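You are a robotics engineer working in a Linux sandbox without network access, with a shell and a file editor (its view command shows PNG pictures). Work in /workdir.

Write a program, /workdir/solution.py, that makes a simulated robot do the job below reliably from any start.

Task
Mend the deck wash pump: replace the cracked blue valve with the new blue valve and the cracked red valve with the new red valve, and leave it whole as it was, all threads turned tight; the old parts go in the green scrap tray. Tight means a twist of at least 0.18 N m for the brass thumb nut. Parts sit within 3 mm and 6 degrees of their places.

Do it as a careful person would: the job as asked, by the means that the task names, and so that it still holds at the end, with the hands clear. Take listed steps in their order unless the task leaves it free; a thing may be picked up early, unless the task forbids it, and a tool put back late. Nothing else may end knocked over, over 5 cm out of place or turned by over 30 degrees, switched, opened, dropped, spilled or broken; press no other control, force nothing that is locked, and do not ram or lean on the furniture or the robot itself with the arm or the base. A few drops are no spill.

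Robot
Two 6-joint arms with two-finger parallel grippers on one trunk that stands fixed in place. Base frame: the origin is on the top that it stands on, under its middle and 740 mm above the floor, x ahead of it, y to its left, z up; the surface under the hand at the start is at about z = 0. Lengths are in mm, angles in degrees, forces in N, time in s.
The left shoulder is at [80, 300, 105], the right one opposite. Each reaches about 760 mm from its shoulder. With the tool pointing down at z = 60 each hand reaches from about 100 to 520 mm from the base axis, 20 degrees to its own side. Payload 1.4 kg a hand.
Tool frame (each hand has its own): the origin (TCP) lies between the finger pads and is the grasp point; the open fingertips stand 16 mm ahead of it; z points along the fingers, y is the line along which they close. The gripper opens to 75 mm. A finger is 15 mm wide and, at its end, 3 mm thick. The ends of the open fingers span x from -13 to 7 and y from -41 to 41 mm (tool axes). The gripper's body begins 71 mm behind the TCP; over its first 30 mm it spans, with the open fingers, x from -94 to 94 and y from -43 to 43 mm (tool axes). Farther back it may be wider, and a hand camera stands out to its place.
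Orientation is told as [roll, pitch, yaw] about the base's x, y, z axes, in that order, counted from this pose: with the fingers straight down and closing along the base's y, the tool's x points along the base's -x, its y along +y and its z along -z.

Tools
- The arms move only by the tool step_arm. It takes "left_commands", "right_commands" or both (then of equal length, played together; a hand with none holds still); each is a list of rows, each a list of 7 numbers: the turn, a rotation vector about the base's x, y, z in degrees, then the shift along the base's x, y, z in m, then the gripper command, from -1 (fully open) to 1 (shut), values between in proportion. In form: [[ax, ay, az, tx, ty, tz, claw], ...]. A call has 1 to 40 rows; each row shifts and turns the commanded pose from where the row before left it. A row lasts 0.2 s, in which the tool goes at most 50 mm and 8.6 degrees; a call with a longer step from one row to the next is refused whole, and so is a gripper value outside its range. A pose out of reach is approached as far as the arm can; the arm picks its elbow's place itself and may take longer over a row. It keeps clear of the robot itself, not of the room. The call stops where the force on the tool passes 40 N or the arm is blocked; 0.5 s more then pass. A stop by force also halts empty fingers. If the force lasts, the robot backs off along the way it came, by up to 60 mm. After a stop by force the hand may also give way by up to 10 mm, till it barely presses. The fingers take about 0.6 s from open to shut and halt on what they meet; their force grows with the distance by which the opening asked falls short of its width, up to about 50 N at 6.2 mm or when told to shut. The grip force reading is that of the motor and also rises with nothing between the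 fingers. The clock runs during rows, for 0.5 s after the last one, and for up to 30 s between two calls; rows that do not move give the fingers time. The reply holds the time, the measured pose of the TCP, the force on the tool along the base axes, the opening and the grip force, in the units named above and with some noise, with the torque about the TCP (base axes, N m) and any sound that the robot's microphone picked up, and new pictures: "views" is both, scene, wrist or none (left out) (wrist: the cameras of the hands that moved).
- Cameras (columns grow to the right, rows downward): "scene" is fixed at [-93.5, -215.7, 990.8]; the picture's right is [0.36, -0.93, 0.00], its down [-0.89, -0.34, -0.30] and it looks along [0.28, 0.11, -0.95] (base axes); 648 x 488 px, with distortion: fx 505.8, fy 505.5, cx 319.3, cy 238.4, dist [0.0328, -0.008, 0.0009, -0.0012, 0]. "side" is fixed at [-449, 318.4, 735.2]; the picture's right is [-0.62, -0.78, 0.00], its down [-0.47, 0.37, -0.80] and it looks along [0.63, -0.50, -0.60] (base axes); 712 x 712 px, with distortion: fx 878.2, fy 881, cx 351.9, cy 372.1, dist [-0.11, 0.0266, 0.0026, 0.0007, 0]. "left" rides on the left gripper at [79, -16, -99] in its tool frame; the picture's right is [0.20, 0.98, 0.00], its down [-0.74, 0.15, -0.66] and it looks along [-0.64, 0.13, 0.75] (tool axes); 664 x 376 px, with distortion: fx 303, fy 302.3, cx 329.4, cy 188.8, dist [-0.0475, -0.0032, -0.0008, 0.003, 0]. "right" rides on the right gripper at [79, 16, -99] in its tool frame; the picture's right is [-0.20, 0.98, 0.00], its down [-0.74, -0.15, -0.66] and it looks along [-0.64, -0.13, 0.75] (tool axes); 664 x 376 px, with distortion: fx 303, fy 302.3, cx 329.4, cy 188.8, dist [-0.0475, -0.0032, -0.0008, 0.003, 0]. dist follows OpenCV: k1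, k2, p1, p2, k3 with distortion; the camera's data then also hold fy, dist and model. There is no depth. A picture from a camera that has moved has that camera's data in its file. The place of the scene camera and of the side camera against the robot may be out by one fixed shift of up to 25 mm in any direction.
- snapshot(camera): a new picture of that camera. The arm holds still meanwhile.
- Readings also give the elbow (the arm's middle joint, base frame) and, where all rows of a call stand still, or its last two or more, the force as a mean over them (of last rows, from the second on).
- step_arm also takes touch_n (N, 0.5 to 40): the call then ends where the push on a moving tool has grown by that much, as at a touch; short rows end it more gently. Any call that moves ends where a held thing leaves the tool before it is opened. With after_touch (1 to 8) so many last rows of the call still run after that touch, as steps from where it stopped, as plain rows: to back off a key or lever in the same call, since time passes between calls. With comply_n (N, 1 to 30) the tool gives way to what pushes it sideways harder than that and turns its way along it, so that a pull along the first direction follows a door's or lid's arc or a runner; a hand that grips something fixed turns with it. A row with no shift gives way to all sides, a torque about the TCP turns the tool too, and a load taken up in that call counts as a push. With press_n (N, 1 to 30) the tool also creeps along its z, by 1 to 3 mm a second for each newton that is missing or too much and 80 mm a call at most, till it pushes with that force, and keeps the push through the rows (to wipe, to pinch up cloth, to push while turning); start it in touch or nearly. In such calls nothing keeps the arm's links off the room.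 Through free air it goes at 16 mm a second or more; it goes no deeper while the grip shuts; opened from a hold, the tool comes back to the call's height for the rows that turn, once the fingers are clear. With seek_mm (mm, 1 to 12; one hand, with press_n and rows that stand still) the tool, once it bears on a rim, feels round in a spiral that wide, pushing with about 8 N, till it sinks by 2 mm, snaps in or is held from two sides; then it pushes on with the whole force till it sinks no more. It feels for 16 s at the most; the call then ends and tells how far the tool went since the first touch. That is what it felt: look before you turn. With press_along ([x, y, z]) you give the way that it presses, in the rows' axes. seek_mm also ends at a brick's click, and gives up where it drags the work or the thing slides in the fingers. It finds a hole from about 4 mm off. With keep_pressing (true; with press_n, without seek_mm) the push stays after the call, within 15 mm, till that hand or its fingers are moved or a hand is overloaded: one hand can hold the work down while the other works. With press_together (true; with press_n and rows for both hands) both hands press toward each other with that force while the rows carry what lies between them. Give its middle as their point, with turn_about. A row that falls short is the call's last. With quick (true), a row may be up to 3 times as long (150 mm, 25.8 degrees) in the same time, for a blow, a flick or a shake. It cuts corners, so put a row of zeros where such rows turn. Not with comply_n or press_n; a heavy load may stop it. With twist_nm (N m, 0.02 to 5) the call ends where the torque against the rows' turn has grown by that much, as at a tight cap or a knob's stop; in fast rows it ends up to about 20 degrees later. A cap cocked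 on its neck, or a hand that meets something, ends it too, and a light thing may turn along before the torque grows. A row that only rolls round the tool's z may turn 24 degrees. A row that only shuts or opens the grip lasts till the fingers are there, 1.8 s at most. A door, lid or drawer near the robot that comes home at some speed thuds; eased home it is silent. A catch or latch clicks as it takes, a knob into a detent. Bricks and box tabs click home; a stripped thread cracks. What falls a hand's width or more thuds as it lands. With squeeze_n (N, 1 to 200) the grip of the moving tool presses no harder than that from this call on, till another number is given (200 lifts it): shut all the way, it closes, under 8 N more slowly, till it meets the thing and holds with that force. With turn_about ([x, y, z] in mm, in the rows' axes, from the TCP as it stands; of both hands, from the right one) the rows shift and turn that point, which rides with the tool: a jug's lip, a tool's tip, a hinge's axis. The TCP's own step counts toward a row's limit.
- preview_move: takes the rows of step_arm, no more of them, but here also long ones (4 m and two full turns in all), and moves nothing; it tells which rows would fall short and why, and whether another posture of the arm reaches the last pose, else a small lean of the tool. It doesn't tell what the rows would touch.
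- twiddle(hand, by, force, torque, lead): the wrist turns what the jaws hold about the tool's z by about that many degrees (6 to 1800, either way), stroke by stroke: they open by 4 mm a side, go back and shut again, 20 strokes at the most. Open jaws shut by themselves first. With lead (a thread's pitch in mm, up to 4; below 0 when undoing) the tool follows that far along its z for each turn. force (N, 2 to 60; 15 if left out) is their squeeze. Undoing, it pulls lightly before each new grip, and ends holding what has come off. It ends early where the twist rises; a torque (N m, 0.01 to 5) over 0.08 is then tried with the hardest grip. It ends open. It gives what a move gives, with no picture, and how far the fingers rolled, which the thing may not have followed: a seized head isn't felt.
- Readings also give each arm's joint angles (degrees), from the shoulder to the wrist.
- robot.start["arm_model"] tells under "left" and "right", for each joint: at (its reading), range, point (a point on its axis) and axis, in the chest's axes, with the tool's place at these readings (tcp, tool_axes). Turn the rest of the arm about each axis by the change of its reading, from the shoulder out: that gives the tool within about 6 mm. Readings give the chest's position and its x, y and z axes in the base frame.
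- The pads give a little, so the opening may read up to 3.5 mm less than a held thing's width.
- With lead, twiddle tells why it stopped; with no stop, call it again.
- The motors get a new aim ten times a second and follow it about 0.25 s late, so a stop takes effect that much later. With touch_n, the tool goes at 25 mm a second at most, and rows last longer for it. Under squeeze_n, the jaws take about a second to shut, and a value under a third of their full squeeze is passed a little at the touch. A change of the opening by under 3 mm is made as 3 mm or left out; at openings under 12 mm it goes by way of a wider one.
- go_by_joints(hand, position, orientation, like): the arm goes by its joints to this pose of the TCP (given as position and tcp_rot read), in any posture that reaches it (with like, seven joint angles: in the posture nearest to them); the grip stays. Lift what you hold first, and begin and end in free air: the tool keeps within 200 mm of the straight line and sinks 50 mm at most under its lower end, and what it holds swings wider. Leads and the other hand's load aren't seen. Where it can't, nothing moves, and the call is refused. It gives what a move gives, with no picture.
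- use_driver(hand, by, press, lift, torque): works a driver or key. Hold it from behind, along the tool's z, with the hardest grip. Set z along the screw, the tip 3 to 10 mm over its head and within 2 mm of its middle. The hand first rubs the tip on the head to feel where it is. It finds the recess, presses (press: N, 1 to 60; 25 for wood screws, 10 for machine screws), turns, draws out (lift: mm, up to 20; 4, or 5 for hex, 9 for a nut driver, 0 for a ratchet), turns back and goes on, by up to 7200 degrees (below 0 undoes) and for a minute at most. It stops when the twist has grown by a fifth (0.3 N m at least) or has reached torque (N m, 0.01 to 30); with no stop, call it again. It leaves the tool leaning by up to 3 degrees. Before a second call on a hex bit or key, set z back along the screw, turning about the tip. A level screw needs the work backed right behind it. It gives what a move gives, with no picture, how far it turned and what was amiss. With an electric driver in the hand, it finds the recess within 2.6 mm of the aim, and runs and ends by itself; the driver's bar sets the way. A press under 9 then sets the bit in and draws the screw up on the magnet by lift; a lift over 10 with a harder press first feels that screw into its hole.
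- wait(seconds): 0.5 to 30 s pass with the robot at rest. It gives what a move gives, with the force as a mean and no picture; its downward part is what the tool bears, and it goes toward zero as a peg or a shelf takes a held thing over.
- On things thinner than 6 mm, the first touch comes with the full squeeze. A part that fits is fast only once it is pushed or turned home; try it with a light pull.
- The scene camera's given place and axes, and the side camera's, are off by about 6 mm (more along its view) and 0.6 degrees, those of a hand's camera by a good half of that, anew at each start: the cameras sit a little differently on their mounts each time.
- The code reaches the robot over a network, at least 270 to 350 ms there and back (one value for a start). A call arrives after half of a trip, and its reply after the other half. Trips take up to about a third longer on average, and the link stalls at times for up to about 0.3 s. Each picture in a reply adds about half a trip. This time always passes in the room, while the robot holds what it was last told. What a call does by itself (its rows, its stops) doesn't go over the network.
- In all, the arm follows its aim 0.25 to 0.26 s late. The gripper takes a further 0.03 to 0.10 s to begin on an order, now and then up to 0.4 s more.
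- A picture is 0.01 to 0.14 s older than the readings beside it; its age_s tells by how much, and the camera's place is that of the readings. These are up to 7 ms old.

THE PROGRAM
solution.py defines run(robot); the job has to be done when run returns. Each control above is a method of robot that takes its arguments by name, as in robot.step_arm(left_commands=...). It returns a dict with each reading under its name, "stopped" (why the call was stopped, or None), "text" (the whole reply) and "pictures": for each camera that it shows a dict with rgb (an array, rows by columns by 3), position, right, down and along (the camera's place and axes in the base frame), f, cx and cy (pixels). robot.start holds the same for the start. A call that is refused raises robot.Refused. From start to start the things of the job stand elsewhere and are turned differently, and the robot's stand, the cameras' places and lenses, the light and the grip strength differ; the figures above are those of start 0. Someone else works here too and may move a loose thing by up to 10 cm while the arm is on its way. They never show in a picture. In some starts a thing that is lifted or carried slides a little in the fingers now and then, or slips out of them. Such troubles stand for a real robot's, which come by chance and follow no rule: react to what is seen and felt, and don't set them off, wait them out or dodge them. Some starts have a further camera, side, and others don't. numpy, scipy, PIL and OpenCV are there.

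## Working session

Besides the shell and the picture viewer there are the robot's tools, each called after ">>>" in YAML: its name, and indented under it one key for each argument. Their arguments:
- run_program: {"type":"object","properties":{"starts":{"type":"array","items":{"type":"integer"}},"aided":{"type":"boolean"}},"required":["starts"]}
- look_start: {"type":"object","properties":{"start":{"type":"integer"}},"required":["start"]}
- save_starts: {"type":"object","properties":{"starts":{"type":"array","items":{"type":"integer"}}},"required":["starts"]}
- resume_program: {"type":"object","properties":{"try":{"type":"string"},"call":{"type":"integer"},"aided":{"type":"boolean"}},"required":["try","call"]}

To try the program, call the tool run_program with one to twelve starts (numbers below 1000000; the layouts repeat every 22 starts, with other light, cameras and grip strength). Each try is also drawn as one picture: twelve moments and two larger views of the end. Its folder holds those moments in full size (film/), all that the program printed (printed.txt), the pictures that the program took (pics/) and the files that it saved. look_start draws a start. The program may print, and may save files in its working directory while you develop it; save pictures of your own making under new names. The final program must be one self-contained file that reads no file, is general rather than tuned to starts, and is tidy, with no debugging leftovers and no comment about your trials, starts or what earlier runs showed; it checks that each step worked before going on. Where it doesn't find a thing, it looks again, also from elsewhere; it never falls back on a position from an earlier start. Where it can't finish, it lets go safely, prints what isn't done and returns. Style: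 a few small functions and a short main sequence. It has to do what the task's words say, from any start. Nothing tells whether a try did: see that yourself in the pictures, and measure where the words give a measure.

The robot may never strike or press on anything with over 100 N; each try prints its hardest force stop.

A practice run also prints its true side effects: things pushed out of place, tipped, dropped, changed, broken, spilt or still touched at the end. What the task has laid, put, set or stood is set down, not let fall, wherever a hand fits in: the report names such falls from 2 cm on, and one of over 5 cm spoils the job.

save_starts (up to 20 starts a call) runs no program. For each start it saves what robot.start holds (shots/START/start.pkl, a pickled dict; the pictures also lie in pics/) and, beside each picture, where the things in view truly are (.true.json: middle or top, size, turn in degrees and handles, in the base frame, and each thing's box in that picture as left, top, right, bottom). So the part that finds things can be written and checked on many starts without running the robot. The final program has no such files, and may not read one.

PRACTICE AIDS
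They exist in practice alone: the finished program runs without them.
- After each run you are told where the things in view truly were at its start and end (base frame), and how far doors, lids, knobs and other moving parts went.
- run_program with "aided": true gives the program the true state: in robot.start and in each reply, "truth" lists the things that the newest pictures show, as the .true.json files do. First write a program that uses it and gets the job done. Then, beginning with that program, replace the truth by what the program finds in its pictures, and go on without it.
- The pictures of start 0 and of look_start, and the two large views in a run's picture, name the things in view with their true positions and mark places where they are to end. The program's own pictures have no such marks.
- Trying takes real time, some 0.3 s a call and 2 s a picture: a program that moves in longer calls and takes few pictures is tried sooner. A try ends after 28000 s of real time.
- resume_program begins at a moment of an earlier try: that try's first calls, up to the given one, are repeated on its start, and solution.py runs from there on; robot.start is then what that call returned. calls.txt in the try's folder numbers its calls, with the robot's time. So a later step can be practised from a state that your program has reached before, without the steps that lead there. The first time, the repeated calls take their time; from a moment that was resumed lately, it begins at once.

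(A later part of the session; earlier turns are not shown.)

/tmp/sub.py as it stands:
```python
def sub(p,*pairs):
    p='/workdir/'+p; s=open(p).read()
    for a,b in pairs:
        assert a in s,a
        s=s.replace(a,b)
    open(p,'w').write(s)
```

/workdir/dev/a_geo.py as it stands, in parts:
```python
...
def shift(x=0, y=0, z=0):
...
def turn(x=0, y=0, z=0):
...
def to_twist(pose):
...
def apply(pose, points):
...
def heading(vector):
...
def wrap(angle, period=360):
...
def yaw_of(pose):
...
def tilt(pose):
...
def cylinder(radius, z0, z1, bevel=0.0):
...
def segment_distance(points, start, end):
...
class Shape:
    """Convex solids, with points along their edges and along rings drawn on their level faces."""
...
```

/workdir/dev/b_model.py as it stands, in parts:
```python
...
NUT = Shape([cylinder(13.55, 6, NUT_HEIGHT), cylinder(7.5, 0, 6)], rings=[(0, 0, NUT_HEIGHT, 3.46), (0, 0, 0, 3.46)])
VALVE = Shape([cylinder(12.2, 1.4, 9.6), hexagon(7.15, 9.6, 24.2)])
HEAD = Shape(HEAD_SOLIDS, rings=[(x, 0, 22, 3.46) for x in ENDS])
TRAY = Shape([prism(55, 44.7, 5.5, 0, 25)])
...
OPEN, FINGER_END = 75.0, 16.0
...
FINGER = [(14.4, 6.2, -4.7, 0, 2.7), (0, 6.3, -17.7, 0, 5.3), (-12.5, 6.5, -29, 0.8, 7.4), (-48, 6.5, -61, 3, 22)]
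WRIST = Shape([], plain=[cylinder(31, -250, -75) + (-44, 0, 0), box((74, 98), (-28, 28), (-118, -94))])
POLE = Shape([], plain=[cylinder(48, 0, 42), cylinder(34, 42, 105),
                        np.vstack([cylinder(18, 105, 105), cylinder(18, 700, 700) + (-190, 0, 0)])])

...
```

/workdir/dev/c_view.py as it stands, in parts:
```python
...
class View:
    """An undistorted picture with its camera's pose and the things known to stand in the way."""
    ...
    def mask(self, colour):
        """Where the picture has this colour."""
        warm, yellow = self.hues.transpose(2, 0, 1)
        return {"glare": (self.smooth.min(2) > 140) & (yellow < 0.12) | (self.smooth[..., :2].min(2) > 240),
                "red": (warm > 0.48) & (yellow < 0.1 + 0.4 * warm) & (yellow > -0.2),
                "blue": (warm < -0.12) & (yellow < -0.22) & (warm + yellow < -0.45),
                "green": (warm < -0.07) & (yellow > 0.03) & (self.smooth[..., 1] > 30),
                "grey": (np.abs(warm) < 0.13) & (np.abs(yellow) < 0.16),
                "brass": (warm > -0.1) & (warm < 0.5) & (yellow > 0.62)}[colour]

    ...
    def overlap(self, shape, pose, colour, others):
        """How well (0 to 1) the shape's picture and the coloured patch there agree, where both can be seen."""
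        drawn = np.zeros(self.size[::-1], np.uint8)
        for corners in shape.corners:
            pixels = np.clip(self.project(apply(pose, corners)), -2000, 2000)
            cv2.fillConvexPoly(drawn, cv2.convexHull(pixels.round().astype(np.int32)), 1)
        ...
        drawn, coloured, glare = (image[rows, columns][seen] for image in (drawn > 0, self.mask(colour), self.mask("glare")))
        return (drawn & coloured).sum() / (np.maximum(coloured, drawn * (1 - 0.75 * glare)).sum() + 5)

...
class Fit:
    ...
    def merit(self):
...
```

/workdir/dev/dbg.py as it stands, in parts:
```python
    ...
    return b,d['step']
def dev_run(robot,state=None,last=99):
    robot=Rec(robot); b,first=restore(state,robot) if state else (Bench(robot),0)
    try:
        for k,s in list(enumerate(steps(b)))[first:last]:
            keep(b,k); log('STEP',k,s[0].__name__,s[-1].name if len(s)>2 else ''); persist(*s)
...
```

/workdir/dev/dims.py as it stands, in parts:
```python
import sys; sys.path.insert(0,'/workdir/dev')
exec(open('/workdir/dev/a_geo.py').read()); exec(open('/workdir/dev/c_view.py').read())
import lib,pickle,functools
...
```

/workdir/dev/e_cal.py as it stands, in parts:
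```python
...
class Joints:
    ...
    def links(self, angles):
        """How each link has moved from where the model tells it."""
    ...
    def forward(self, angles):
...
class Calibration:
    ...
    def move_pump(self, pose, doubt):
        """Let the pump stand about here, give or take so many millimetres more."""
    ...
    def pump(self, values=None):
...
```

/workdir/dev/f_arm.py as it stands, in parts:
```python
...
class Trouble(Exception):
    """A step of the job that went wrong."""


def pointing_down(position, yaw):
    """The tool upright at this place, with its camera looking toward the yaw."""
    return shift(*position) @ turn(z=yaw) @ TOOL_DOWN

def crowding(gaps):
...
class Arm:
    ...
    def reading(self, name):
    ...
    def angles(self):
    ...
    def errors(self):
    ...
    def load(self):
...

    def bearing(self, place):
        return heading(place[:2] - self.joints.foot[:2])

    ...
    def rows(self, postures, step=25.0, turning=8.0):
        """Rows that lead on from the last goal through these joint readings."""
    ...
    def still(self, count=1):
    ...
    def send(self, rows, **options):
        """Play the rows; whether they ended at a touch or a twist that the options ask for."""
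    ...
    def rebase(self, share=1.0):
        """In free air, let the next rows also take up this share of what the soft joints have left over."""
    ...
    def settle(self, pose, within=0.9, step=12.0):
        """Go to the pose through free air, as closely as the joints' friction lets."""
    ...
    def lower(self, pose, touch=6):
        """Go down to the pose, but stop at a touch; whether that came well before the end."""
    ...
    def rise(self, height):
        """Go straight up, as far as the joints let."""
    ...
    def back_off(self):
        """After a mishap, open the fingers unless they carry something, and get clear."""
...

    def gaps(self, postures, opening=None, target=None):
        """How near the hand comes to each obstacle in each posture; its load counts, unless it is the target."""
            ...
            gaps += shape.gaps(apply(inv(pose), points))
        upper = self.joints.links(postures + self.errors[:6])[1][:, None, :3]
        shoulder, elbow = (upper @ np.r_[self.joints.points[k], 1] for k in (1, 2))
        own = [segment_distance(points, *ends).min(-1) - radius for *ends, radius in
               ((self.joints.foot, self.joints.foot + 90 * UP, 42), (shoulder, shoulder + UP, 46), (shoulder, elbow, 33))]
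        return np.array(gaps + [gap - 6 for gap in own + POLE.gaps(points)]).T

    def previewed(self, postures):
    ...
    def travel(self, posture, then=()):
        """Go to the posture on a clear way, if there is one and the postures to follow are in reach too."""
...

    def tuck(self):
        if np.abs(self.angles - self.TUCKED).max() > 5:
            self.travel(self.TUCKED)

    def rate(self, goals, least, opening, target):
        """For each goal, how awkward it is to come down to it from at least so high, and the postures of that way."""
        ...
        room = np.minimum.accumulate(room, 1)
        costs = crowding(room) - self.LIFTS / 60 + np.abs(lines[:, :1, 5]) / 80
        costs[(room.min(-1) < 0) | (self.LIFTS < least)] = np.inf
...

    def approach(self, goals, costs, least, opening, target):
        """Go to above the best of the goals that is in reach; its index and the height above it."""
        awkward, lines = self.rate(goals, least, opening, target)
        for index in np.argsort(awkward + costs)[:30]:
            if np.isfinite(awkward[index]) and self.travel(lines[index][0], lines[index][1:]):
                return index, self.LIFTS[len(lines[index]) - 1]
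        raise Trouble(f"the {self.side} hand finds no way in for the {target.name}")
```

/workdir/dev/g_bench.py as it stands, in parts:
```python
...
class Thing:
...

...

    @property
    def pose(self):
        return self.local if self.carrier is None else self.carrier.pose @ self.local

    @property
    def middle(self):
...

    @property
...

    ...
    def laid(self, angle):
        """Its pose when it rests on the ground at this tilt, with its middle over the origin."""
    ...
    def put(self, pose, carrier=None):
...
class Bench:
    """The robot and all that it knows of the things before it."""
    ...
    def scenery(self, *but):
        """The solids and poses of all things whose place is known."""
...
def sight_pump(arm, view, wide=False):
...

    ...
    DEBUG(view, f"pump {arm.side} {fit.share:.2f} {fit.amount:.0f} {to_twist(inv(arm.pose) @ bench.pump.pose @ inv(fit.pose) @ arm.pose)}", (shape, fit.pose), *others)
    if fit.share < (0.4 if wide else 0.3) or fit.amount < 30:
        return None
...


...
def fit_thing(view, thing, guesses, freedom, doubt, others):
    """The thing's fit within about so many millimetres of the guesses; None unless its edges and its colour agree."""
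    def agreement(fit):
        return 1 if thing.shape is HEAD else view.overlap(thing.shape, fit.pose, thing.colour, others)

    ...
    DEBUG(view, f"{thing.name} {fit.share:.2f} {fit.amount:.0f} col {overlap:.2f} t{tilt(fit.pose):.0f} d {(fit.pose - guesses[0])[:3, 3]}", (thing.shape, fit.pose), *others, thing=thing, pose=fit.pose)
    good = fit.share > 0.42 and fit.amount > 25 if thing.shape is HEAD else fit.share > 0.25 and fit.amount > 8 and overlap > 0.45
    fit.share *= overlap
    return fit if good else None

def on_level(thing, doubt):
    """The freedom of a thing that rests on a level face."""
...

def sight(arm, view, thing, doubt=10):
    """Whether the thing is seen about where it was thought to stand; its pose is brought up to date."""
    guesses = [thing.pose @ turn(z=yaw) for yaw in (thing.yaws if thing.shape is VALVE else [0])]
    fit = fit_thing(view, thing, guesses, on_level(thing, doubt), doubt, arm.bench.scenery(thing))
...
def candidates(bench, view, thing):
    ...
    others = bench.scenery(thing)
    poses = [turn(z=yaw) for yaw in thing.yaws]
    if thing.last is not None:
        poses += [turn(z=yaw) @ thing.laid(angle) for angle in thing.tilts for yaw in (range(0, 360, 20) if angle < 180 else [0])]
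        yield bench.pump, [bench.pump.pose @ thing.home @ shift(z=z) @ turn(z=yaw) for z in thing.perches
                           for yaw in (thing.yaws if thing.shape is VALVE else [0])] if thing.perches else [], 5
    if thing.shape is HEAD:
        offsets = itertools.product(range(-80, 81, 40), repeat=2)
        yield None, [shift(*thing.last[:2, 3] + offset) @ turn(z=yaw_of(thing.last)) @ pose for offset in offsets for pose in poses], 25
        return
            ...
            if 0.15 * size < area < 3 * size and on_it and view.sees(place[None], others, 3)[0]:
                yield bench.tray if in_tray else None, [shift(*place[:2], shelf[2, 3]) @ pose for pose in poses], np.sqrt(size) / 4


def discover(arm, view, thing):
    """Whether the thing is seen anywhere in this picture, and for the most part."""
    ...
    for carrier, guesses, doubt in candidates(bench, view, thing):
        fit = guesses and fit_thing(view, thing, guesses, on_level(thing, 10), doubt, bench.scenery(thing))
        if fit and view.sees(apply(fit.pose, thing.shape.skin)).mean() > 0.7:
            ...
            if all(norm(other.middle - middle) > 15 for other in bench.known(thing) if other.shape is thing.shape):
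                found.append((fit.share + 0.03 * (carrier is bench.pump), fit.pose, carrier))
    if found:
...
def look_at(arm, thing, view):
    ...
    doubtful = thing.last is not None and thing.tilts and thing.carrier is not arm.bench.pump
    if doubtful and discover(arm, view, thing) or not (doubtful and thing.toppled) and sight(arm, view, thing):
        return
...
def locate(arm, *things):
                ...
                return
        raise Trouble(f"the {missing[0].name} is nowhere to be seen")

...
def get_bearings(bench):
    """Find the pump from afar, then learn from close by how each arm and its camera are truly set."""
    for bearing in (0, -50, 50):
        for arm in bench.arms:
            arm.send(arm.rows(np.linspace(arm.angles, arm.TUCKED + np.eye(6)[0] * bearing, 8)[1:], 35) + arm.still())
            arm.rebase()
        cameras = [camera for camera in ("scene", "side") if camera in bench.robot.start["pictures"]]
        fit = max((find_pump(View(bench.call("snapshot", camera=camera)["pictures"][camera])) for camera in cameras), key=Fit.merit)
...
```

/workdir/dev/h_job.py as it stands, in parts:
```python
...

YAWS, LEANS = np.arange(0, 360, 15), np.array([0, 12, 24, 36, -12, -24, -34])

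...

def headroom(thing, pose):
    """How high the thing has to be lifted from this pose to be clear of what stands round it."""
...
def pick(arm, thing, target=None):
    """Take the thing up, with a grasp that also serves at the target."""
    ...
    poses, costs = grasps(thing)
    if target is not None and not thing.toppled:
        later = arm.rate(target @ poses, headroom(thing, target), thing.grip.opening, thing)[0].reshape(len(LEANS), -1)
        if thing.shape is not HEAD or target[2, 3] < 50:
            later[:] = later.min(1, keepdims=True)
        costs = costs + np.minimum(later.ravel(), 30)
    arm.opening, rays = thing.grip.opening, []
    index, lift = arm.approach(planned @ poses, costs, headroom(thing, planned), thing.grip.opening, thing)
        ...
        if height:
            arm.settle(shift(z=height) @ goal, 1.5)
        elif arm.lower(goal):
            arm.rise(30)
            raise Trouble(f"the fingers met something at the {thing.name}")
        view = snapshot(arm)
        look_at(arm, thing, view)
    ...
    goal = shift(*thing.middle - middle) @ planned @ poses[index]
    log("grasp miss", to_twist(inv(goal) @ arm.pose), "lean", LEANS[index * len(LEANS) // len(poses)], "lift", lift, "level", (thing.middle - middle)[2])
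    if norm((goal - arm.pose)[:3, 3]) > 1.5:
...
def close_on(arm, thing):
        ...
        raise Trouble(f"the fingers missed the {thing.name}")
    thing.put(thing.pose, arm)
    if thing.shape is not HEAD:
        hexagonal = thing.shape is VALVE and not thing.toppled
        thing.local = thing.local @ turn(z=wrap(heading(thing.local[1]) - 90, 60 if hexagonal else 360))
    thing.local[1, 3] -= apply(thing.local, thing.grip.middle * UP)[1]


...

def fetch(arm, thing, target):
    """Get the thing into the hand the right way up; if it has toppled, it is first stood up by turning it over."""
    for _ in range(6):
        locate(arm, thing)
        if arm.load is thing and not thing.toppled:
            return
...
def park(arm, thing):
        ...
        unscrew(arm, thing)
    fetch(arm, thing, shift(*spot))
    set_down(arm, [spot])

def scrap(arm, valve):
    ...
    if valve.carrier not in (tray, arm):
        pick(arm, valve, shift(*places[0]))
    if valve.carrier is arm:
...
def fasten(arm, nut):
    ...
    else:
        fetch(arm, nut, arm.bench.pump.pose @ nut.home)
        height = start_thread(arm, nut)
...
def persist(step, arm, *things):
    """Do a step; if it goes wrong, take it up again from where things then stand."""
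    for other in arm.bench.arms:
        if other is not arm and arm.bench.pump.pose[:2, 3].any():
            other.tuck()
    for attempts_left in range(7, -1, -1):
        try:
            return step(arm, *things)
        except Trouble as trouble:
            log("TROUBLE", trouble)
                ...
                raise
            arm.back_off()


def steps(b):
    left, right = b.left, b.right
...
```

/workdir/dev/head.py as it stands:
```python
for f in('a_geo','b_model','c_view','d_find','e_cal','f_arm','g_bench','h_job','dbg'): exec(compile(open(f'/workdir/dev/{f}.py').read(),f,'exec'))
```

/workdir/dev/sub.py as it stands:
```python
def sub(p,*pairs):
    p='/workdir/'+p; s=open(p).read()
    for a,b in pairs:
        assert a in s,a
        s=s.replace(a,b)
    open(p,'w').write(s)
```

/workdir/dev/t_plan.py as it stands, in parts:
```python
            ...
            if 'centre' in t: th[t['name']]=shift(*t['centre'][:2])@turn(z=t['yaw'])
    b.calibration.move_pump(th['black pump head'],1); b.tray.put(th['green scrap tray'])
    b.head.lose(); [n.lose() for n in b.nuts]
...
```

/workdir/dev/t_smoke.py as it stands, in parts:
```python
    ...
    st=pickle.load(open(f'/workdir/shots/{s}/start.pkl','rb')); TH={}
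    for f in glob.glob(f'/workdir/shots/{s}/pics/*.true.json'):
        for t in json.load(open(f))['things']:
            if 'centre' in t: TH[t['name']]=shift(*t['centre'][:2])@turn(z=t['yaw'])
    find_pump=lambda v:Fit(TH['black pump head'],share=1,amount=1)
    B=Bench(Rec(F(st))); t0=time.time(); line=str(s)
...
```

```bash
cd /workdir; python - <<'E'
import sys; sys.path.insert(0,'dev')
from sub import sub
sub('dev/c_view.py',
("""        return (drawn & coloured).sum() / (np""","""        coloured = coloured & (drawn | (colour != "grey"))
        return (drawn & coloured).sum() / (np"""),
("np.abs(warm) < 0.13) & (np.abs(yellow) < 0.16)","np.abs(warm) < 0.2) & (np.abs(yellow) < 0.25) & (warm + yellow < 0.25)"))
sub('dev/g_bench.py',
("return 1 if thing.shape is HEAD else view.overlap","return view.overlap"),
("""    good = fit.share > 0.42 and fit.amount > 25 if thing.shape is HEAD else fit.share > 0.25 and fit.amount > 8 and overlap > 0.45
""","""    good = np.all(np.greater((fit.share, fit.amount, overlap), (0.33, 25, 0.7) if thing.shape is HEAD else (0.18, 6, 0.45)))
"""))
E
python dev/t_case.py "'head' in c['name']"
cat > dev/t_hue.py <<'E'
import os,sys,glob; os.makedirs('/tmp/off',exist_ok=True); os.chdir('/tmp/off'); exec(open('/workdir/dev/head.py').read())
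for s in range(0,40):
    st=pickle.load(open(f'/workdir/shots/{s}/start.pkl','rb')); out=[]
    for cam in ('left','right'):
        v=View(st['pictures'][cam]); h=v.hues[290:370,250:420].reshape(-1,2); w=v.hues[20:120,200:460].reshape(-1,2)
        out.append(np.r_[np.median(h,0),np.percentile(h.sum(1),90),np.percentile(w.sum(1),60)])
    print(s,*np.round(out,2),end='\n' if s%2 else ' | ')
E
python dev/t_hue.py
```

```text
('discover', 'pump head', 'low') 2 ok 2 share [0.45 0.45 0.46] amt 89.0 col [0.97 0.97 0.97] rms [17.9  7.8  1. ]
('sight', 'pump head', 'high') 14 ok 14 share [0.53 0.55 0.61] amt 90.0 col [0.96 0.96 0.97] rms [0.4 0.6 1.9]
('sight', 'pump head', 'low') 10 ok 10 share [0.38 0.41 0.46] amt 64.0 col [0.91 0.95 0.97] rms [17.   8.5  1.6]
('sight_load', 'pump head', 'high') 20 ok 20 share [0.62 0.63 0.65] amt 99.0 col [0.88 0.96 0.98] rms [1.  0.8 1.4]
('sight_load', 'pump head', 'low') 4 ok 4 share [0.62 0.62 0.64] amt 101.0 col [0.84 0.88 0.96] rms [16.5  7.9  1.9]
0 [0.05 0.1  0.25 0.56] [0.02 0.07 0.38 0.34] | 1 [-0.01  0.05  0.13  0.45] [0.01 0.04 0.17 0.32]
2 [0.12 0.07 0.29 0.61] [0.08 0.08 0.41 0.39] | 3 [0.03 0.05 0.17 0.5 ] [0.02 0.09 0.21 0.36]
4 [0.02 0.02 0.22 0.46] [0.04 0.08 0.46 0.43] | 5 [0.03 0.06 0.53 0.42] [0.05 0.1  0.26 0.43]
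6 [-0.   -0.03  0.07  0.39] [0.05 0.05 0.42 0.42] | 7 [0.01 0.04 0.14 0.45] [0.04 0.1  0.42 0.4 ]
8 [0.06 0.08 0.51 0.41] [-0.01  0.02  0.16  0.32] | 9 [0.   0.04 0.5  0.44] [0.04 0.11 0.24 0.44]
10 [-0.01  0.    0.07  0.4 ] [0.04 0.05 0.14 0.39] | 11 [0.13 0.02 0.46 0.55] [0.03 0.06 0.18 0.42]
12 [ 0.02 -0.03  0.1   0.36] [0.05 0.05 0.16 0.46] | 13 [ 0.03 -0.05  0.09  0.4 ] [0.1  0.11 0.41 0.4 ]
14 [0.03 0.02 0.48 0.44] [0.04 0.04 0.42 0.37] | 15 [0.01 0.01 0.44 0.43] [0.01 0.04 0.39 0.4 ]
16 [0.03 0.   0.17 0.44] [0.09 0.13 0.32 0.48] | 17 [-0.02  0.01  0.05  0.42] [-0.01  0.05  0.08  0.34]
18 [-0.01  0.05  0.41  0.47] [-0.02  0.03  0.26  0.35] | 19 [0.02 0.04 0.45 0.45] [0.03 0.02 0.33 0.39]
20 [0.04 0.01 0.16 0.41] [0.07 0.04 0.16 0.46] | 21 [0.01 0.05 0.19 0.48] [0.04 0.09 0.18 0.48]
22 [-0.01  0.02  0.13  0.44] [0.09 0.11 0.49 0.46] | 23 [0.02 0.06 0.17 0.48] [0.01 0.06 0.24 0.37]
24 [0.05 0.06 0.15 0.5 ] [0.01 0.01 0.29 0.28] | 25 [-0.02 -0.03  0.    0.39] [0.08 0.06 0.22 0.44]
26 [0.11 0.09 0.6  0.58] [0.03 0.03 0.3  0.35] | 27 [-0.02  0.01  0.37  0.33] [-0.01  0.04  0.09  0.33]
28 [0.02 0.02 0.11 0.44] [0.02 0.05 0.35 0.29] | 29 [ 0.01 -0.    0.12  0.42] [0.03 0.05 0.35 0.35]
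30 [0.07 0.05 0.55 0.43] [0.04 0.05 0.3  0.42] | 31 [0.08 0.07 0.5  0.37] [0.07 0.06 0.19 0.43]
32 [-0.03 -0.03  0.1   0.4 ] [-0.01  0.01  0.06  0.34] | 33 [-0.04 -0.04  0.33  0.32] [0.03 0.02 0.15 0.38]
34 [-0.04  0.03  0.05  0.38] [0.03 0.06 0.16 0.38] | 35 [-0.    0.06  0.14  0.46] [0.09 0.1  0.42 0.41]
36 [ 0.   -0.01  0.46  0.41] [0.02 0.04 0.41 0.41] | 37 [0.04 0.05 0.43 0.5 ] [0.07 0.11 0.52 0.51]
38 [0.03 0.03 0.14 0.47] [0.05 0.06 0.25 0.32] | 39 [-0.01 -0.06  0.02  0.4 ] [0.02 0.02 0.1  0.33]
```

```bash
cd /workdir; python - <<'E'
import sys; sys.path.insert(0,'dev')
from sub import sub
sub('dev/c_view.py',("(np.abs(warm) < 0.2) & (np.abs(yellow) < 0.25) & (warm + yellow < 0.25)","(np.abs(warm + yellow) < 0.27) | (self.smooth.max(2) < 80)"))
sub('dev/f_arm.py',
("""        upper = self.joints.links(postures + self.errors[:6])[1][:, None, :3]
        shoulder, elbow = (upper @ np.r_[self.joints.points[k], 1] for k in (1, 2))
        own = [segment_distance(points, *ends).min(-1) - radius for *ends, radius in
               ((self.joints.foot, self.joints.foot + 90 * UP, 42), (shoulder, shoulder + UP, 46), (shoulder, elbow, 33))]
        return np.array(gaps + [gap - 6 for gap in own + POLE.gaps(points)]).T
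""","""        links = self.joints.links(postures + self.errors[:6])
        shoulder, elbow, wrist = (links[k][:, None, :3] @ np.r_[self.joints.points[k], 1] for k in (1, 2, 3))
        own = [segment_distance(points, *ends).min(-1) - radius for *ends, radius in
               ((self.joints.foot, self.joints.foot + 90 * UP, 52), (shoulder, shoulder + UP, 44), (shoulder, elbow, 33))]
        own.append(segment_distance(elbow + (wrist - elbow) * np.linspace(0, 1, 9)[:, None], *POLE_AXIS).min(-1) - 68)
        return np.array(gaps + [gap - 6 for gap in own + POLE.gaps(points)]).T
"""),
("costs = crowding(room) - self.LIFTS / 60 +","costs = crowding(room) + self.LIFTS[::-1] / 60 +"),
("""        awkward, lines = self.rate(goals, least, opening, target)
        for index in np.argsort(awkward + costs)[:30]:
            if np.isfinite(awkward[index]) and self.travel(lines[index][0], lines[index][1:]):
                return index, self.LIFTS[len(lines[index]) - 1]
        raise Trouble(f"the {self.side} hand finds no way in for the {target.name}")
""","""        costs, lines = np.array(costs, float), {}
        for _ in range(60):
            while costs.argmin() not in lines:
                fresh = [k for k in np.argsort(costs, kind="stable") if k not in lines][:72]
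                awkward, found = self.rate(goals[fresh], least, opening, target)
                costs[fresh] += awkward
                lines.update(zip(fresh, found))
            index = costs.argmin()
            if costs[index] == np.inf:
                break
            if self.travel(lines[index][0], lines[index][1:]):
                return index, self.LIFTS[len(lines[index]) - 1]
            costs += 3 * np.exp(-norm(to_twist(inv(goals[index]) @ goals)[:, :3], axis=1) / 20)
            costs[index] = np.inf
        raise OutOfReach(f"the {self.side} hand finds no way in for the {target.name}")
"""),
("self.LIFTS[::-1] / 60","(135 - self.LIFTS) / 60"),
('''    """A step of the job that went wrong."""
''','''    """A step of the job that went wrong."""


class OutOfReach(Trouble):
    """A step that the other arm may be better placed for."""
'''))
sub('dev/b_model.py',("""POLE = Shape([], plain=[cylinder(48, 0, 42), cylinder(34, 42, 105),
                        np.vstack([cylinder(18, 105, 105), cylinder(18, 700, 700) + (-190, 0, 0)])])""",
"""POLE_AXIS = np.array([(0.0, 0, 105), (-190, 0, 700)])
POLE = Shape([], plain=[cylinder(48, 0, 42), cylinder(30, 42, 105), np.vstack([cylinder(18, 0, 0) + end for end in POLE_AXIS])])"""))
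sub('dev/g_bench.py',
("(0.33, 25, 0.7)","(0.33, 25, 0.65)"),
("    if fit.share < (0.4 if wide else 0.3) or fit.amount < 30:","    if fit.share < (0.4 if wide else 0.3) or fit.merit() < (14 if wide else 9):"),
('''def sight(arm, view, thing, doubt=10):
    """Whether the thing is seen about where it was thought to stand; its pose is brought up to date."""
''','''def sight(arm, view, thing):
    """Whether the thing is seen about where it was thought to stand; its pose is brought up to date."""
    doubt = 4 if thing.carrier is arm.bench.pump else 10
'''),
("""    poses = [turn(z=yaw) for yaw in thing.yaws]
    if thing.last is not None:
        poses += [turn(z=yaw) @ thing.laid(angle) for angle in thing.tilts for yaw in (range(0, 360, 20) if angle < 180 else [0])]
        yield""","""    rests = [[turn(z=yaw) for yaw in thing.yaws]]
    if thing.last is not None:
        rests += [[turn(z=yaw) @ thing.laid(angle) for yaw in (range(0, 360, 20) if angle < 180 else [0])] for angle in thing.tilts]
        yield"""),
("for offset in offsets for pose in poses], 25","for offset in offsets for pose in rests[0]], 25"),
("""                yield bench.tray if in_tray else None, [shift(*place[:2], shelf[2, 3]) @ pose for pose in poses], np.sqrt(size) / 4
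""","""                for poses in rests:
                    yield bench.tray if in_tray else None, shift(*place[:2], shelf[2, 3]) @ poses, np.sqrt(size) / 4
"""),
("fit = guesses and fit_thing(","fit = len(guesses) and fit_thing("),
("""                found.append((fit.share + 0.03 * (carrier is bench.pump), fit.pose, carrier))""",
"""                as_before = thing.last is not None and abs(tilt(fit.pose) - tilt(thing.last)) < 10
                found.append((fit.share + 0.03 * (carrier is bench.pump) + 0.03 * as_before, fit.pose, carrier))"""),
("""    if doubtful and discover(arm, view, thing) or not""","""    if doubtful:
        thing.last = thing.pose
    if doubtful and discover(arm, view, thing) or not"""),
("fit_thing(view, thing, guesses, on_level(thing, 10), doubt,","fit_thing(view, thing, guesses, on_level(thing, min(2 * doubt, 10)), doubt,"),
("if thing.perches else [], 5","if thing.perches else [], 2"),
)
s=open('dev/h_job.py').read()
a,b=s.index("YAWS, LEANS ="),s.index("def headroom")
s=s[:a]+'''YAWS, LEANS, SIDE_LEANS = np.arange(0, 360, 15), (0, 12, 24, 35, 45, -12, -24, -34), (0, -10, 10, -20, 20)


def grasps(thing):
    """Tool poses round the resting thing, in its own frame, and how unwelcome each is."""
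    pose, grip = thing.pose, thing.grip
    place, lying = apply(pose, grip.middle * UP), 25 < tilt(pose) < 155
    ground = apply(pose, thing.shape.skin)[:, 2].min() if thing.toppled else pose[2, 3]
    poses, costs = [], []
    for lean, side in itertools.product(LEANS, (0,) if thing.shape is HEAD else SIDE_LEANS):
        hand = TOOL_DOWN @ turn(y=-lean) @ turn(x=side) @ shift(1.7 * (thing.shape is not NUT) + lean / 20, 0, 8 - FINGER_END)
        lowest = apply(hand, [(x, 0, FINGER_END) for x in FINGER[0][1:3]])[:, 2].min() - abs(side) * grip.opening / 145
        hand[:3, 3] += max(ground + grip.tips, place[2] - 10.5) * UP - lowest * UP
        for yaw in (0, 180, -10, 10, 170, 190) if lying else YAWS:
            poses.append(inv(pose) @ shift(*place[:2]) @ turn(z=yaw_of(pose) + yaw) @ hand)
            if thing.toppled:
                cost = 20 + 20 * poses[-1][2, 2] + abs(lean) / 20 + (abs(wrap(yaw, 180)) / 3 if lying else -abs(lean) / 6)
            else:
                cost = (lean / 13) ** 2 + {VALVE: abs(wrap(yaw, 60)) / 10, NUT: 12 * bool(lean or side), HEAD: 0}[thing.shape]
            costs.append(cost + (side / 7) ** 2)
    return np.array(poses), np.array(costs)


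'''+s[b:]
open('dev/h_job.py','w').write(s)
sub('dev/h_job.py',
("""    if target is not None and not thing.toppled:
        later = arm.rate(target @ poses, headroom(thing, target), thing.grip.opening, thing)[0].reshape(len(LEANS), -1)
        if thing.shape is not HEAD or target[2, 3] < 50:
            later[:] = later.min(1, keepdims=True)
        costs = costs + np.minimum(later.ravel(), 30)
""","""    if target is not None and thing.shape is HEAD:
        costs += np.minimum(arm.rate(target @ poses, headroom(thing, target), thing.grip.opening, thing)[0], 30)
"""),
("""            arm.settle(shift(z=height) @ goal, 1.5)
        elif arm.lower(goal):
            arm.rise(30)
            raise Trouble(f"the fingers met something at the {thing.name}")
""","""            arm.settle(shift(z=height) @ goal, 1.5)
        if arm.strained if height else arm.lower(goal):
            arm.rise(30)
            raise Trouble(f"the hand met something at the {thing.name}")
"""),
('''"lean", LEANS[index * len(LEANS) // len(poses)],''','''"lean", np.degrees(np.arcsin(-goal[2, :2])).round(),'''),
("""    thing.put(thing.pose, arm)
    if thing.shape is not HEAD:
        hexagonal = thing.shape is VALVE and not thing.toppled
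        thing.local = thing.local @ turn(z=wrap(heading(thing.local[1]) - 90, 60 if hexagonal else 360))
    thing.local[1, 3] -= apply(thing.local, thing.grip.middle * UP)[1]
""","""    thing.put(thing.pose, arm)
    middle = apply(thing.local, thing.grip.middle * UP)
    if thing.shape is not HEAD:
        thing.local = shift(*middle) @ turn(y=heading(thing.local[[2, 0], 2])) @ shift(z=-thing.grip.middle)
    thing.local[1, 3] -= middle[1]
"""),
('''    """Get the thing into the hand the right way up; if it has toppled, it is first stood up by turning it over."""''',
'''    """Get the thing into the hand, upright and a nut also square to the fingers; to that end it may be stood elsewhere first."""'''),
("if arm.load is thing and not thing.toppled:","if arm.load is thing and not thing.toppled and (thing.shape is not NUT or tilt(thing.local) > 174):"),
("def fetch(arm, thing, target):","def fetch(arm, thing, target=None):"),
("    fetch(arm, thing, shift(*spot))\n","    if arm.load is not thing:\n        pick(arm, thing)\n"),
("pick(arm, valve, shift(*places[0]))","pick(arm, valve)"),
("fetch(arm, nut, arm.bench.pump.pose @ nut.home)","fetch(arm, nut)"),
)
sub('dev/f_arm.py',("""    def bearing(self, place):""","""    @property
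    def strained(self):
        return norm(self.reading("ft_force")) > 7

    def bearing(self, place):"""))
E
cat > dev/t_cover.py <<'E'
"""t_cover.py START: map of the best grasp cost for a valve all over the table"""
import os,sys,glob,json; os.makedirs('/tmp/off',exist_ok=True); os.chdir('/tmp/off'); exec(open('/workdir/dev/head.py').read())
s=int(sys.argv[1]); st=pickle.load(open(f'/workdir/shots/{s}/start.pkl','rb')); TH={}
for f in glob.glob(f'/workdir/shots/{s}/pics/*.true.json'):
    for t in json.load(open(f))['things']:
        if 'centre' in t: TH[t['name']]=shift(*t['centre'][:2])@turn(z=t['yaw'])
B=Bench(type('R',(),{'start':st})); B.calibration.move_pump(TH['black pump head'],1); B.tray.put(TH['green scrap tray']); B.head.put(shift(300,300)); [n.put(shift(300,200)) for n in B.nuts]
B.things=[B.tray,B.new[0]]; v=B.new[0]; v.grip=v.grips[0]; arm=getattr(B,sys.argv[2])
for x in range(-120,261,20):
    line=f'{x:4d} '
    for y in range(20,-361,-20):
        v.put(shift(x,y)); P=np.array([[[x,y,z] for z in (5,20)]],float)
        g=min([np.min(sh.gaps(apply(inv(p),P))) for sh,p in B.scenery(v)+[(POLE,np.eye(4)),(TRAY,B.tray.pose)]]+[norm(P[0,0]-B.right.joints.foot)-40])
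        if g<14: line+='  #'; continue
        got=[]; arm.travel=lambda q,t:got.append(np.vstack([q,t])) or True
        poses,costs=grasps(v)
        try: i,l=arm.approach(v.pose@poses,costs,30,30,v); gp=arm.gaps(got[0],30,v)[:,1:].min(); line+='  .' if costs[i]<3 and gp>8 else f'{min(gp,9):2.0f}'+('s' if abs(poses[i][2,1])>.1 else 'l')
        except Trouble: line+=' XX'
    print(line,flush=True)
E
(timeout 570 python dev/t_cover.py 0 right > /tmp/c0.txt 2>&1 & timeout 570 python dev/t_cover.py 15 right > /tmp/c1.txt 2>&1; wait); paste /tmp/c0.txt /tmp/c1.txt
```

```text
-120   .  .  .  .  .  .  .  .  .  .  .  .  .  .  .  .  .  .  .  .	-120   .  .  .  .  .  .  .  .  .  .  .  .  .  .  .  .  .  .  .  .
-100   .  .  . 9s  .  .  .  .  .  .  .  .  .  .  .  .  .  .  .  .	-100   .  .  . 9s  .  .  .  .  .  .  .  .  .  .  .  .  .  .  .  .
 -80  9s 7s 4s 6s  .  .  .  .  .  .  .  .  .  .  .  .  .  .  .  .	 -80  9s 7s 4s 6s  .  .  .  .  .  .  .  .  .  .  .  .  .  .  .  .
 -60  XX  # 1s 3s  .  .  .  .  .  .  .  .  .  .  .  .  .  .  .  .	 -60  XX  # 1s 3s  .  .  .  .  .  .  .  .  .  .  .  .  .  .  .  .
 -40   #  #  #  # 1s  .  .  .  .  .  .  .  .  . 9s  .  . 9s 9s  .	 -40   #  #  #  # 1s  .  .  .  .  .  .  .  .  . 9s  .  . 9s 9s  .
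 -20   #  #  #  # 1s  .  .  .  .  .  .  .  . 9s 5s 2s 0s 2s 5s 9s	 -20   #  #  #  # 1s  .  .  .  .  .  .  .  . 9s 5s 2s 0s 2s 5s 9s
   0   #  #  #  #  #  .  .  .  .  .  .  .  . 3s XX XX XX XX XX 5s	   0   #  #  #  #  # 8l  .  .  .  .  .  .  . 3s XX XX XX XX XX 5s
  20   #  #  #  # 3l  .  .  .  .  .  .  . 8s XX XX  #  #  # XX XX	  20   #  #  #  # 3l  .  .  .  .  .  .  . 8s XX XX  #  #  # XX XX
  40   #  #  #  # 9l  .  .  .  .  .  . 9s 2s XX  #  #  #  #  # XX	  40   #  #  #  # 1s  .  .  .  .  .  . 9s 2s XX  #  #  #  #  # XX
  60  2l  # XX 1s 6l  .  .  .  .  .  . 9s 0s XX  #  #  #  #  # XX	  60  XX  # XX 1s 9s  .  .  .  .  .  . 9s 0s XX  #  #  #  #  # XX
  80   . 5l 6l  .  .  .  .  .  .  .  . 9s 3s XX  #  #  #  #  # XX	  80  3s XX 0s 5s 9l  .  .  .  .  .  . 9s 3s XX  #  #  #  #  # XX
 100   .  .  . 9s 9l  .  .  .  .  .  .  . 9s XX XX  #  #  # XX XX	 100   #  #  #  #  #  #  #  .  .  .  .  . 9s XX XX  #  #  # XX XX
 120   .  . 7l 4l 8s 8l  # 8l  .  .  .  .  . 2s XX XX XX XX XX 2s	 120   #  #  #  #  #  #  #  .  .  .  .  .  . 2s XX XX XX XX XX 2s
 140   . 8l 2l  #  #  #  # 5l  .  .  .  .  . 9s 5s 4s 0s 2s 5s 9s	 140   #  #  #  #  #  #  #  . 6l  # 4l  .  . 9s 5s 3s 0s 2s 5s 9s
 160   #  #  #  #  #  #  #  #  .  .  .  . 4l  .  .  .  .  . 9s  .	 160   #  #  #  #  #  #  #  .  #  #  # 2l 7l  .  .  .  .  . 9s  .
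 180   #  #  #  #  #  #  #  # 2l  .  .  #  #  # 1s 4l  .  .  .  .	 180   #  #  #  #  #  #  # 4l  #  #  #  #  # 3l  .  .  .  .  .  .
 200   #  #  #  #  #  #  #  # 6l  . 2l  #  #  #  #  #  # 8l  .  .	 200   #  #  #  #  #  # 4s  #  #  #  #  #  #  # 6l  .  .  .  .  .
 220   #  #  #  #  #  #  #  #  #  . 2l  #  #  #  #  #  #  #  .  .	 220  8l  #  #  #  #  #  #  #  #  #  #  #  #  #  #  .  .  .  .  .
 240   #  #  #  #  #  #  #  #  # 4l  #  #  #  #  #  #  # 3l  .  .	 240   .  .  .  .  .  .  .  #  #  #  #  #  #  #  .  .  .  .  .  .
 260  1l  #  #  #  #  #  .  .  . 5l  #  #  #  #  #  #  #  .  .  .	 260   .  .  .  .  .  .  . 7l  #  #  #  #  # 7l  .  .  .  .  .  .
```

```bash
cd /workdir; python - <<'E'
import sys; sys.path.insert(0,'dev')
from sub import sub
sub('dev/f_arm.py',
("""        links = self.joints.links(postures + self.errors[:6])
        shoulder, elbow, wrist = (links[k][:, None, :3] @ np.r_[self.joints.points[k], 1] for k in (1, 2, 3))
        own = [segment_distance(points, *ends).min(-1) - radius for *ends, radius in
               ((self.joints.foot, self.joints.foot + 90 * UP, 52), (shoulder, shoulder + UP, 44), (shoulder, elbow, 33))]
        own.append(segment_distance(elbow + (wrist - elbow) * np.linspace(0, 1, 9)[:, None], *POLE_AXIS).min(-1) - 68)
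""","""        *limbs, (elbow, wrist, _), _ = self.limbs(postures)
        own = [segment_distance(points, *ends).min(-1) - radius for *ends, radius in limbs + self.other.limbs(self.other.angles[None])]
        own.append(segment_distance(elbow + (wrist - elbow) * np.linspace(0, 1, 9)[:, None], *POLE_AXIS).min(-1) - 68)
"""),
("""    def gaps(self, postures""",'''    def limbs(self, postures):
        """The foot, shoulder, upper arm, forearm and hand, each as two ends and a radius."""
        foot, links = self.joints.foot, self.joints.links(postures + self.errors[:6])
        shoulder, elbow, wrist, hand = (links[k][:, None, :3] @ np.r_[self.joints.points[k], 1] for k in (1, 2, 3, 5))
        return [(foot, foot + 90 * UP, 52), (shoulder, shoulder + UP, 44), (shoulder, elbow, 33), (elbow, wrist, 45),
                (hand, self.joints.forward(postures)[:, None, :3, 3], 95)]

    def gaps(self, postures'''),
("""    @property
    def strained(self):""","""    @property
    def other(self):
        return next(arm for arm in self.bench.arms if arm is not self)

    @property
    def strained(self):"""),
("""    def tuck(self):
        if np.abs(self.angles - self.TUCKED).max() > 5:
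            self.travel(self.TUCKED)
""",'''    def tuck(self, outward=0):
        """Draw the hand in, high over the table and turned by so many degrees away from the other arm."""
        posture = self.TUCKED + np.eye(6)[0] * outward * self.joints.sense * np.sign(self.joints.foot[1])
        if np.abs(self.angles - posture).max() > 5:
            self.travel(posture)
'''))
sub('dev/h_job.py',
("""    for other in arm.bench.arms:
        if other is not arm and arm.bench.pump.pose[:2, 3].any():
            other.tuck()
    for attempts_left in range(7, -1, -1):
        try:
            return step(arm, *things)
""","""    outward = 0
    for attempts_left in range(9, -1, -1):
        try:
            arm.other.tuck(outward)
            return step(arm, *things)
"""),
("""            arm.back_off()
""","""            arm.back_off()
            if isinstance(trouble, OutOfReach) and not arm.load:
                arm, outward = arm.other, 75
"""))
sub('dev/g_bench.py',('''        raise Trouble(f"the {missing[0].name} is nowhere''','''        raise OutOfReach(f"the {missing[0].name} is nowhere'''))
E
grep -n "def persist" -A 22 dev/h_job.py; python - <<'E'
import json,glob
for s in range(22):
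    T={}
    for f in glob.glob(f'/workdir/shots/{s}/pics/*.true.json'):
        for t in json.load(open(f))['things']:
            if 'centre' in t: T[t['name']]=t['centre'][:2]
    print(s,*[[int(v) for v in T.get(k,[])] for k in ('new blue valve','new red valve')],end=' | ')
E
```

```text
351:def persist(step, arm, *things):
352-    """Do a step; if it goes wrong, take it up again from where things then stand."""
353-    outward = 0
354-    for attempts_left in range(9, -1, -1):
355-        try:
356-            arm.other.tuck(outward)
357-            return step(arm, *things)
358-        except Trouble as trouble:
359-            log("TROUBLE", trouble)
360-            if not attempts_left:
361-                raise
362-            arm.back_off()
363-            if isinstance(trouble, OutOfReach) and not arm.load:
364-                arm, outward = arm.other, 75
365-
366-
367-def steps(b):
368-    left, right = b.left, b.right
369-    return [(lambda arm: get_bearings(b), right), (locate, right, b.tray, *b.new),
370-            (park, right, b.nuts[1]), (park, left, b.nuts[0]), (park, left, b.head),
371-            (scrap, right, b.old[0]), (mount, right, b.new[0]), (scrap, right, b.old[1]), (mount, right, b.new[1]),
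372-            (mount, left, b.head), (fasten, left, b.nuts[0]), (fasten, right, b.nuts[1]), (Arm.tuck, right)]
0 [1, -126] [63, -74] | 1 [55, -108] [166, -163] | 2 [6, -152] [94, -155] | 3 [30, -169] [125, -158] | 4 [176, -230] [127, -169] | 5 [51, -96] [100, -109] | 6 [-92, -104] [76, -133] | 7 [10, -167] [95, -164] | 8 [61, -87] [99, -190] | 9 [6, -154] [118, -123] | 10 [-5, -163] [69, -124] | 11 [49, -79] [87, -175] | 12 [-1, -150] [75, -167] | 13 [49, -168] [40, -70] | 14 [81, -139] [108, -183] | 15 [117, -250] [27, -167] | 16 [-22, -182] [68, -149] | 17 [-70, -85] [30, -135] | 18 [-18, -84] [59, -154] | 19 [-61, -136] [46, -176] | 20 [-46, -161] [98, -152] | 21 [13, -188] [120, -224] | 
```

```bash
cd /workdir; python - <<'E'
import sys; sys.path.insert(0,'dev')
from sub import sub
sub('dev/g_bench.py',
("""    for bearing in (0, -50, 50):
        for arm in bench.arms:
            arm.send(arm.rows(np.linspace(arm.angles, arm.TUCKED + np.eye(6)[0] * bearing, 8)[1:], 35) + arm.still())
            arm.rebase()
""","""    for outward in (0, 60, 30):
        for arm in bench.arms:
            arm.tuck(outward)
"""))
sub('dev/dbg.py',("def dev_run(robot,state=None,last=99):","def dev_run(robot,state=None,last=99,plan=None):"),("enumerate(steps(b))","enumerate((plan or steps)(b))"))
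E
cat > solution.py <<'E'
exec(open('/workdir/dev/head.py').read())
def run(robot):
    dev_run(robot,plan=lambda b:steps(b)[:2]+[(park,b.right,v) for v in b.new])
E
timeout 500 python dev/t_smoke.py 15 2>&1 | tail -5; grep -E "TROUBLE|grasp miss" /tmp/off/out.txt | cut -c1-150
```

```text
15 [259.97 -79.97] [279.96 189.99] [310.   310.01] step 10 fasten the hand met something at the thumb nut 517.9 19s
grasp miss [ 0.    0.   -0.    0.01 -0.   -0.06] lean [12. -0.] lift 48 level 1.8474111129762605e-13
grasp miss [ 0.    0.   -0.    0.02 -0.03  0.07] lean [12. -0.] lift 75 level 4.263256414560601e-14
grasp miss [ 0.    0.    0.   -0.02  0.02 -0.03] lean [-12. -20.] lift 30 level -4.796163466380676e-14
grasp miss [ 0.   -0.   -0.    0.08  0.03  0.04] lean [12. -0.] lift 75 level -1.4210854715202004e-14
grasp miss [ 0.    0.    0.   -0.03 -0.04  0.04] lean [-0. -0.] lift 105 level 2.6645352591003757e-14
grasp miss [ 0.   -0.   -0.    0.03 -0.   -0.02] lean [12. -0.] lift 135 level 1.6342482922482304e-13
TROUBLE the hand met something at the thumb nut
TROUBLE the hand met something at the thumb nut
TROUBLE the hand met something at the thumb nut
TROUBLE the hand met something at the thumb nut
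TROUBLE the hand met something at the thumb nut
TROUBLE the hand met something at the thumb nut
TROUBLE the hand met something at the thumb nut
TROUBLE the hand met something at the thumb nut
TROUBLE the hand met something at the thumb nut
TROUBLE the hand met something at the thumb nut
```

```bash
cd /workdir; sed -i 's/return norm(self.reading("ft_force")) > 7/return norm(self.reading("ft_force")) > 10/' dev/f_arm.py; python - <<'E'
import re,glob,numpy as np
for f in sorted(glob.glob('runs/01[5-8]*/out.txt')):
    F=[np.linalg.norm(eval(m[2])) for m in re.finditer(r'p\[[^\]]*, ([\d.]+)\] F(\[[^\]]*\])',open(f).read()) if float(m[1])>175]
    if F: print(f[5:17],len(F),np.percentile(F,[50,95,100]).round(1),end=' | ')
E
```

```text
015_start0/o 29 [1.3 2.3 3. ] | 015_start2/o 26 [1.4 2.8 3.9] | 015_start6/o 25 [1.2 2.3 3.6] | 016_start0/o 71 [1.1 1.9 2.1] | 017_start1/o 32 [1.4 2.3 3.2] | 017_start10/ 33 [1.7 3.1 4.4] | 017_start3/o 69 [1.2 2.1 3.6] | 017_start5/o 34 [1.6 3.2 3.9] | 017_start7/o 34 [1.4 2.8 3.1] | 017_start9/o 83 [1.2 2.2 2.6] | 018_start0/o 40 [1.2 2.3 4. ] | 018_start1/o 51 [2.1 3.5 4.6] | 018_start3/o 104 [1.5 2.6 3.6] | 018_start9/o 82 [2.  3.9 4.7] | 
```

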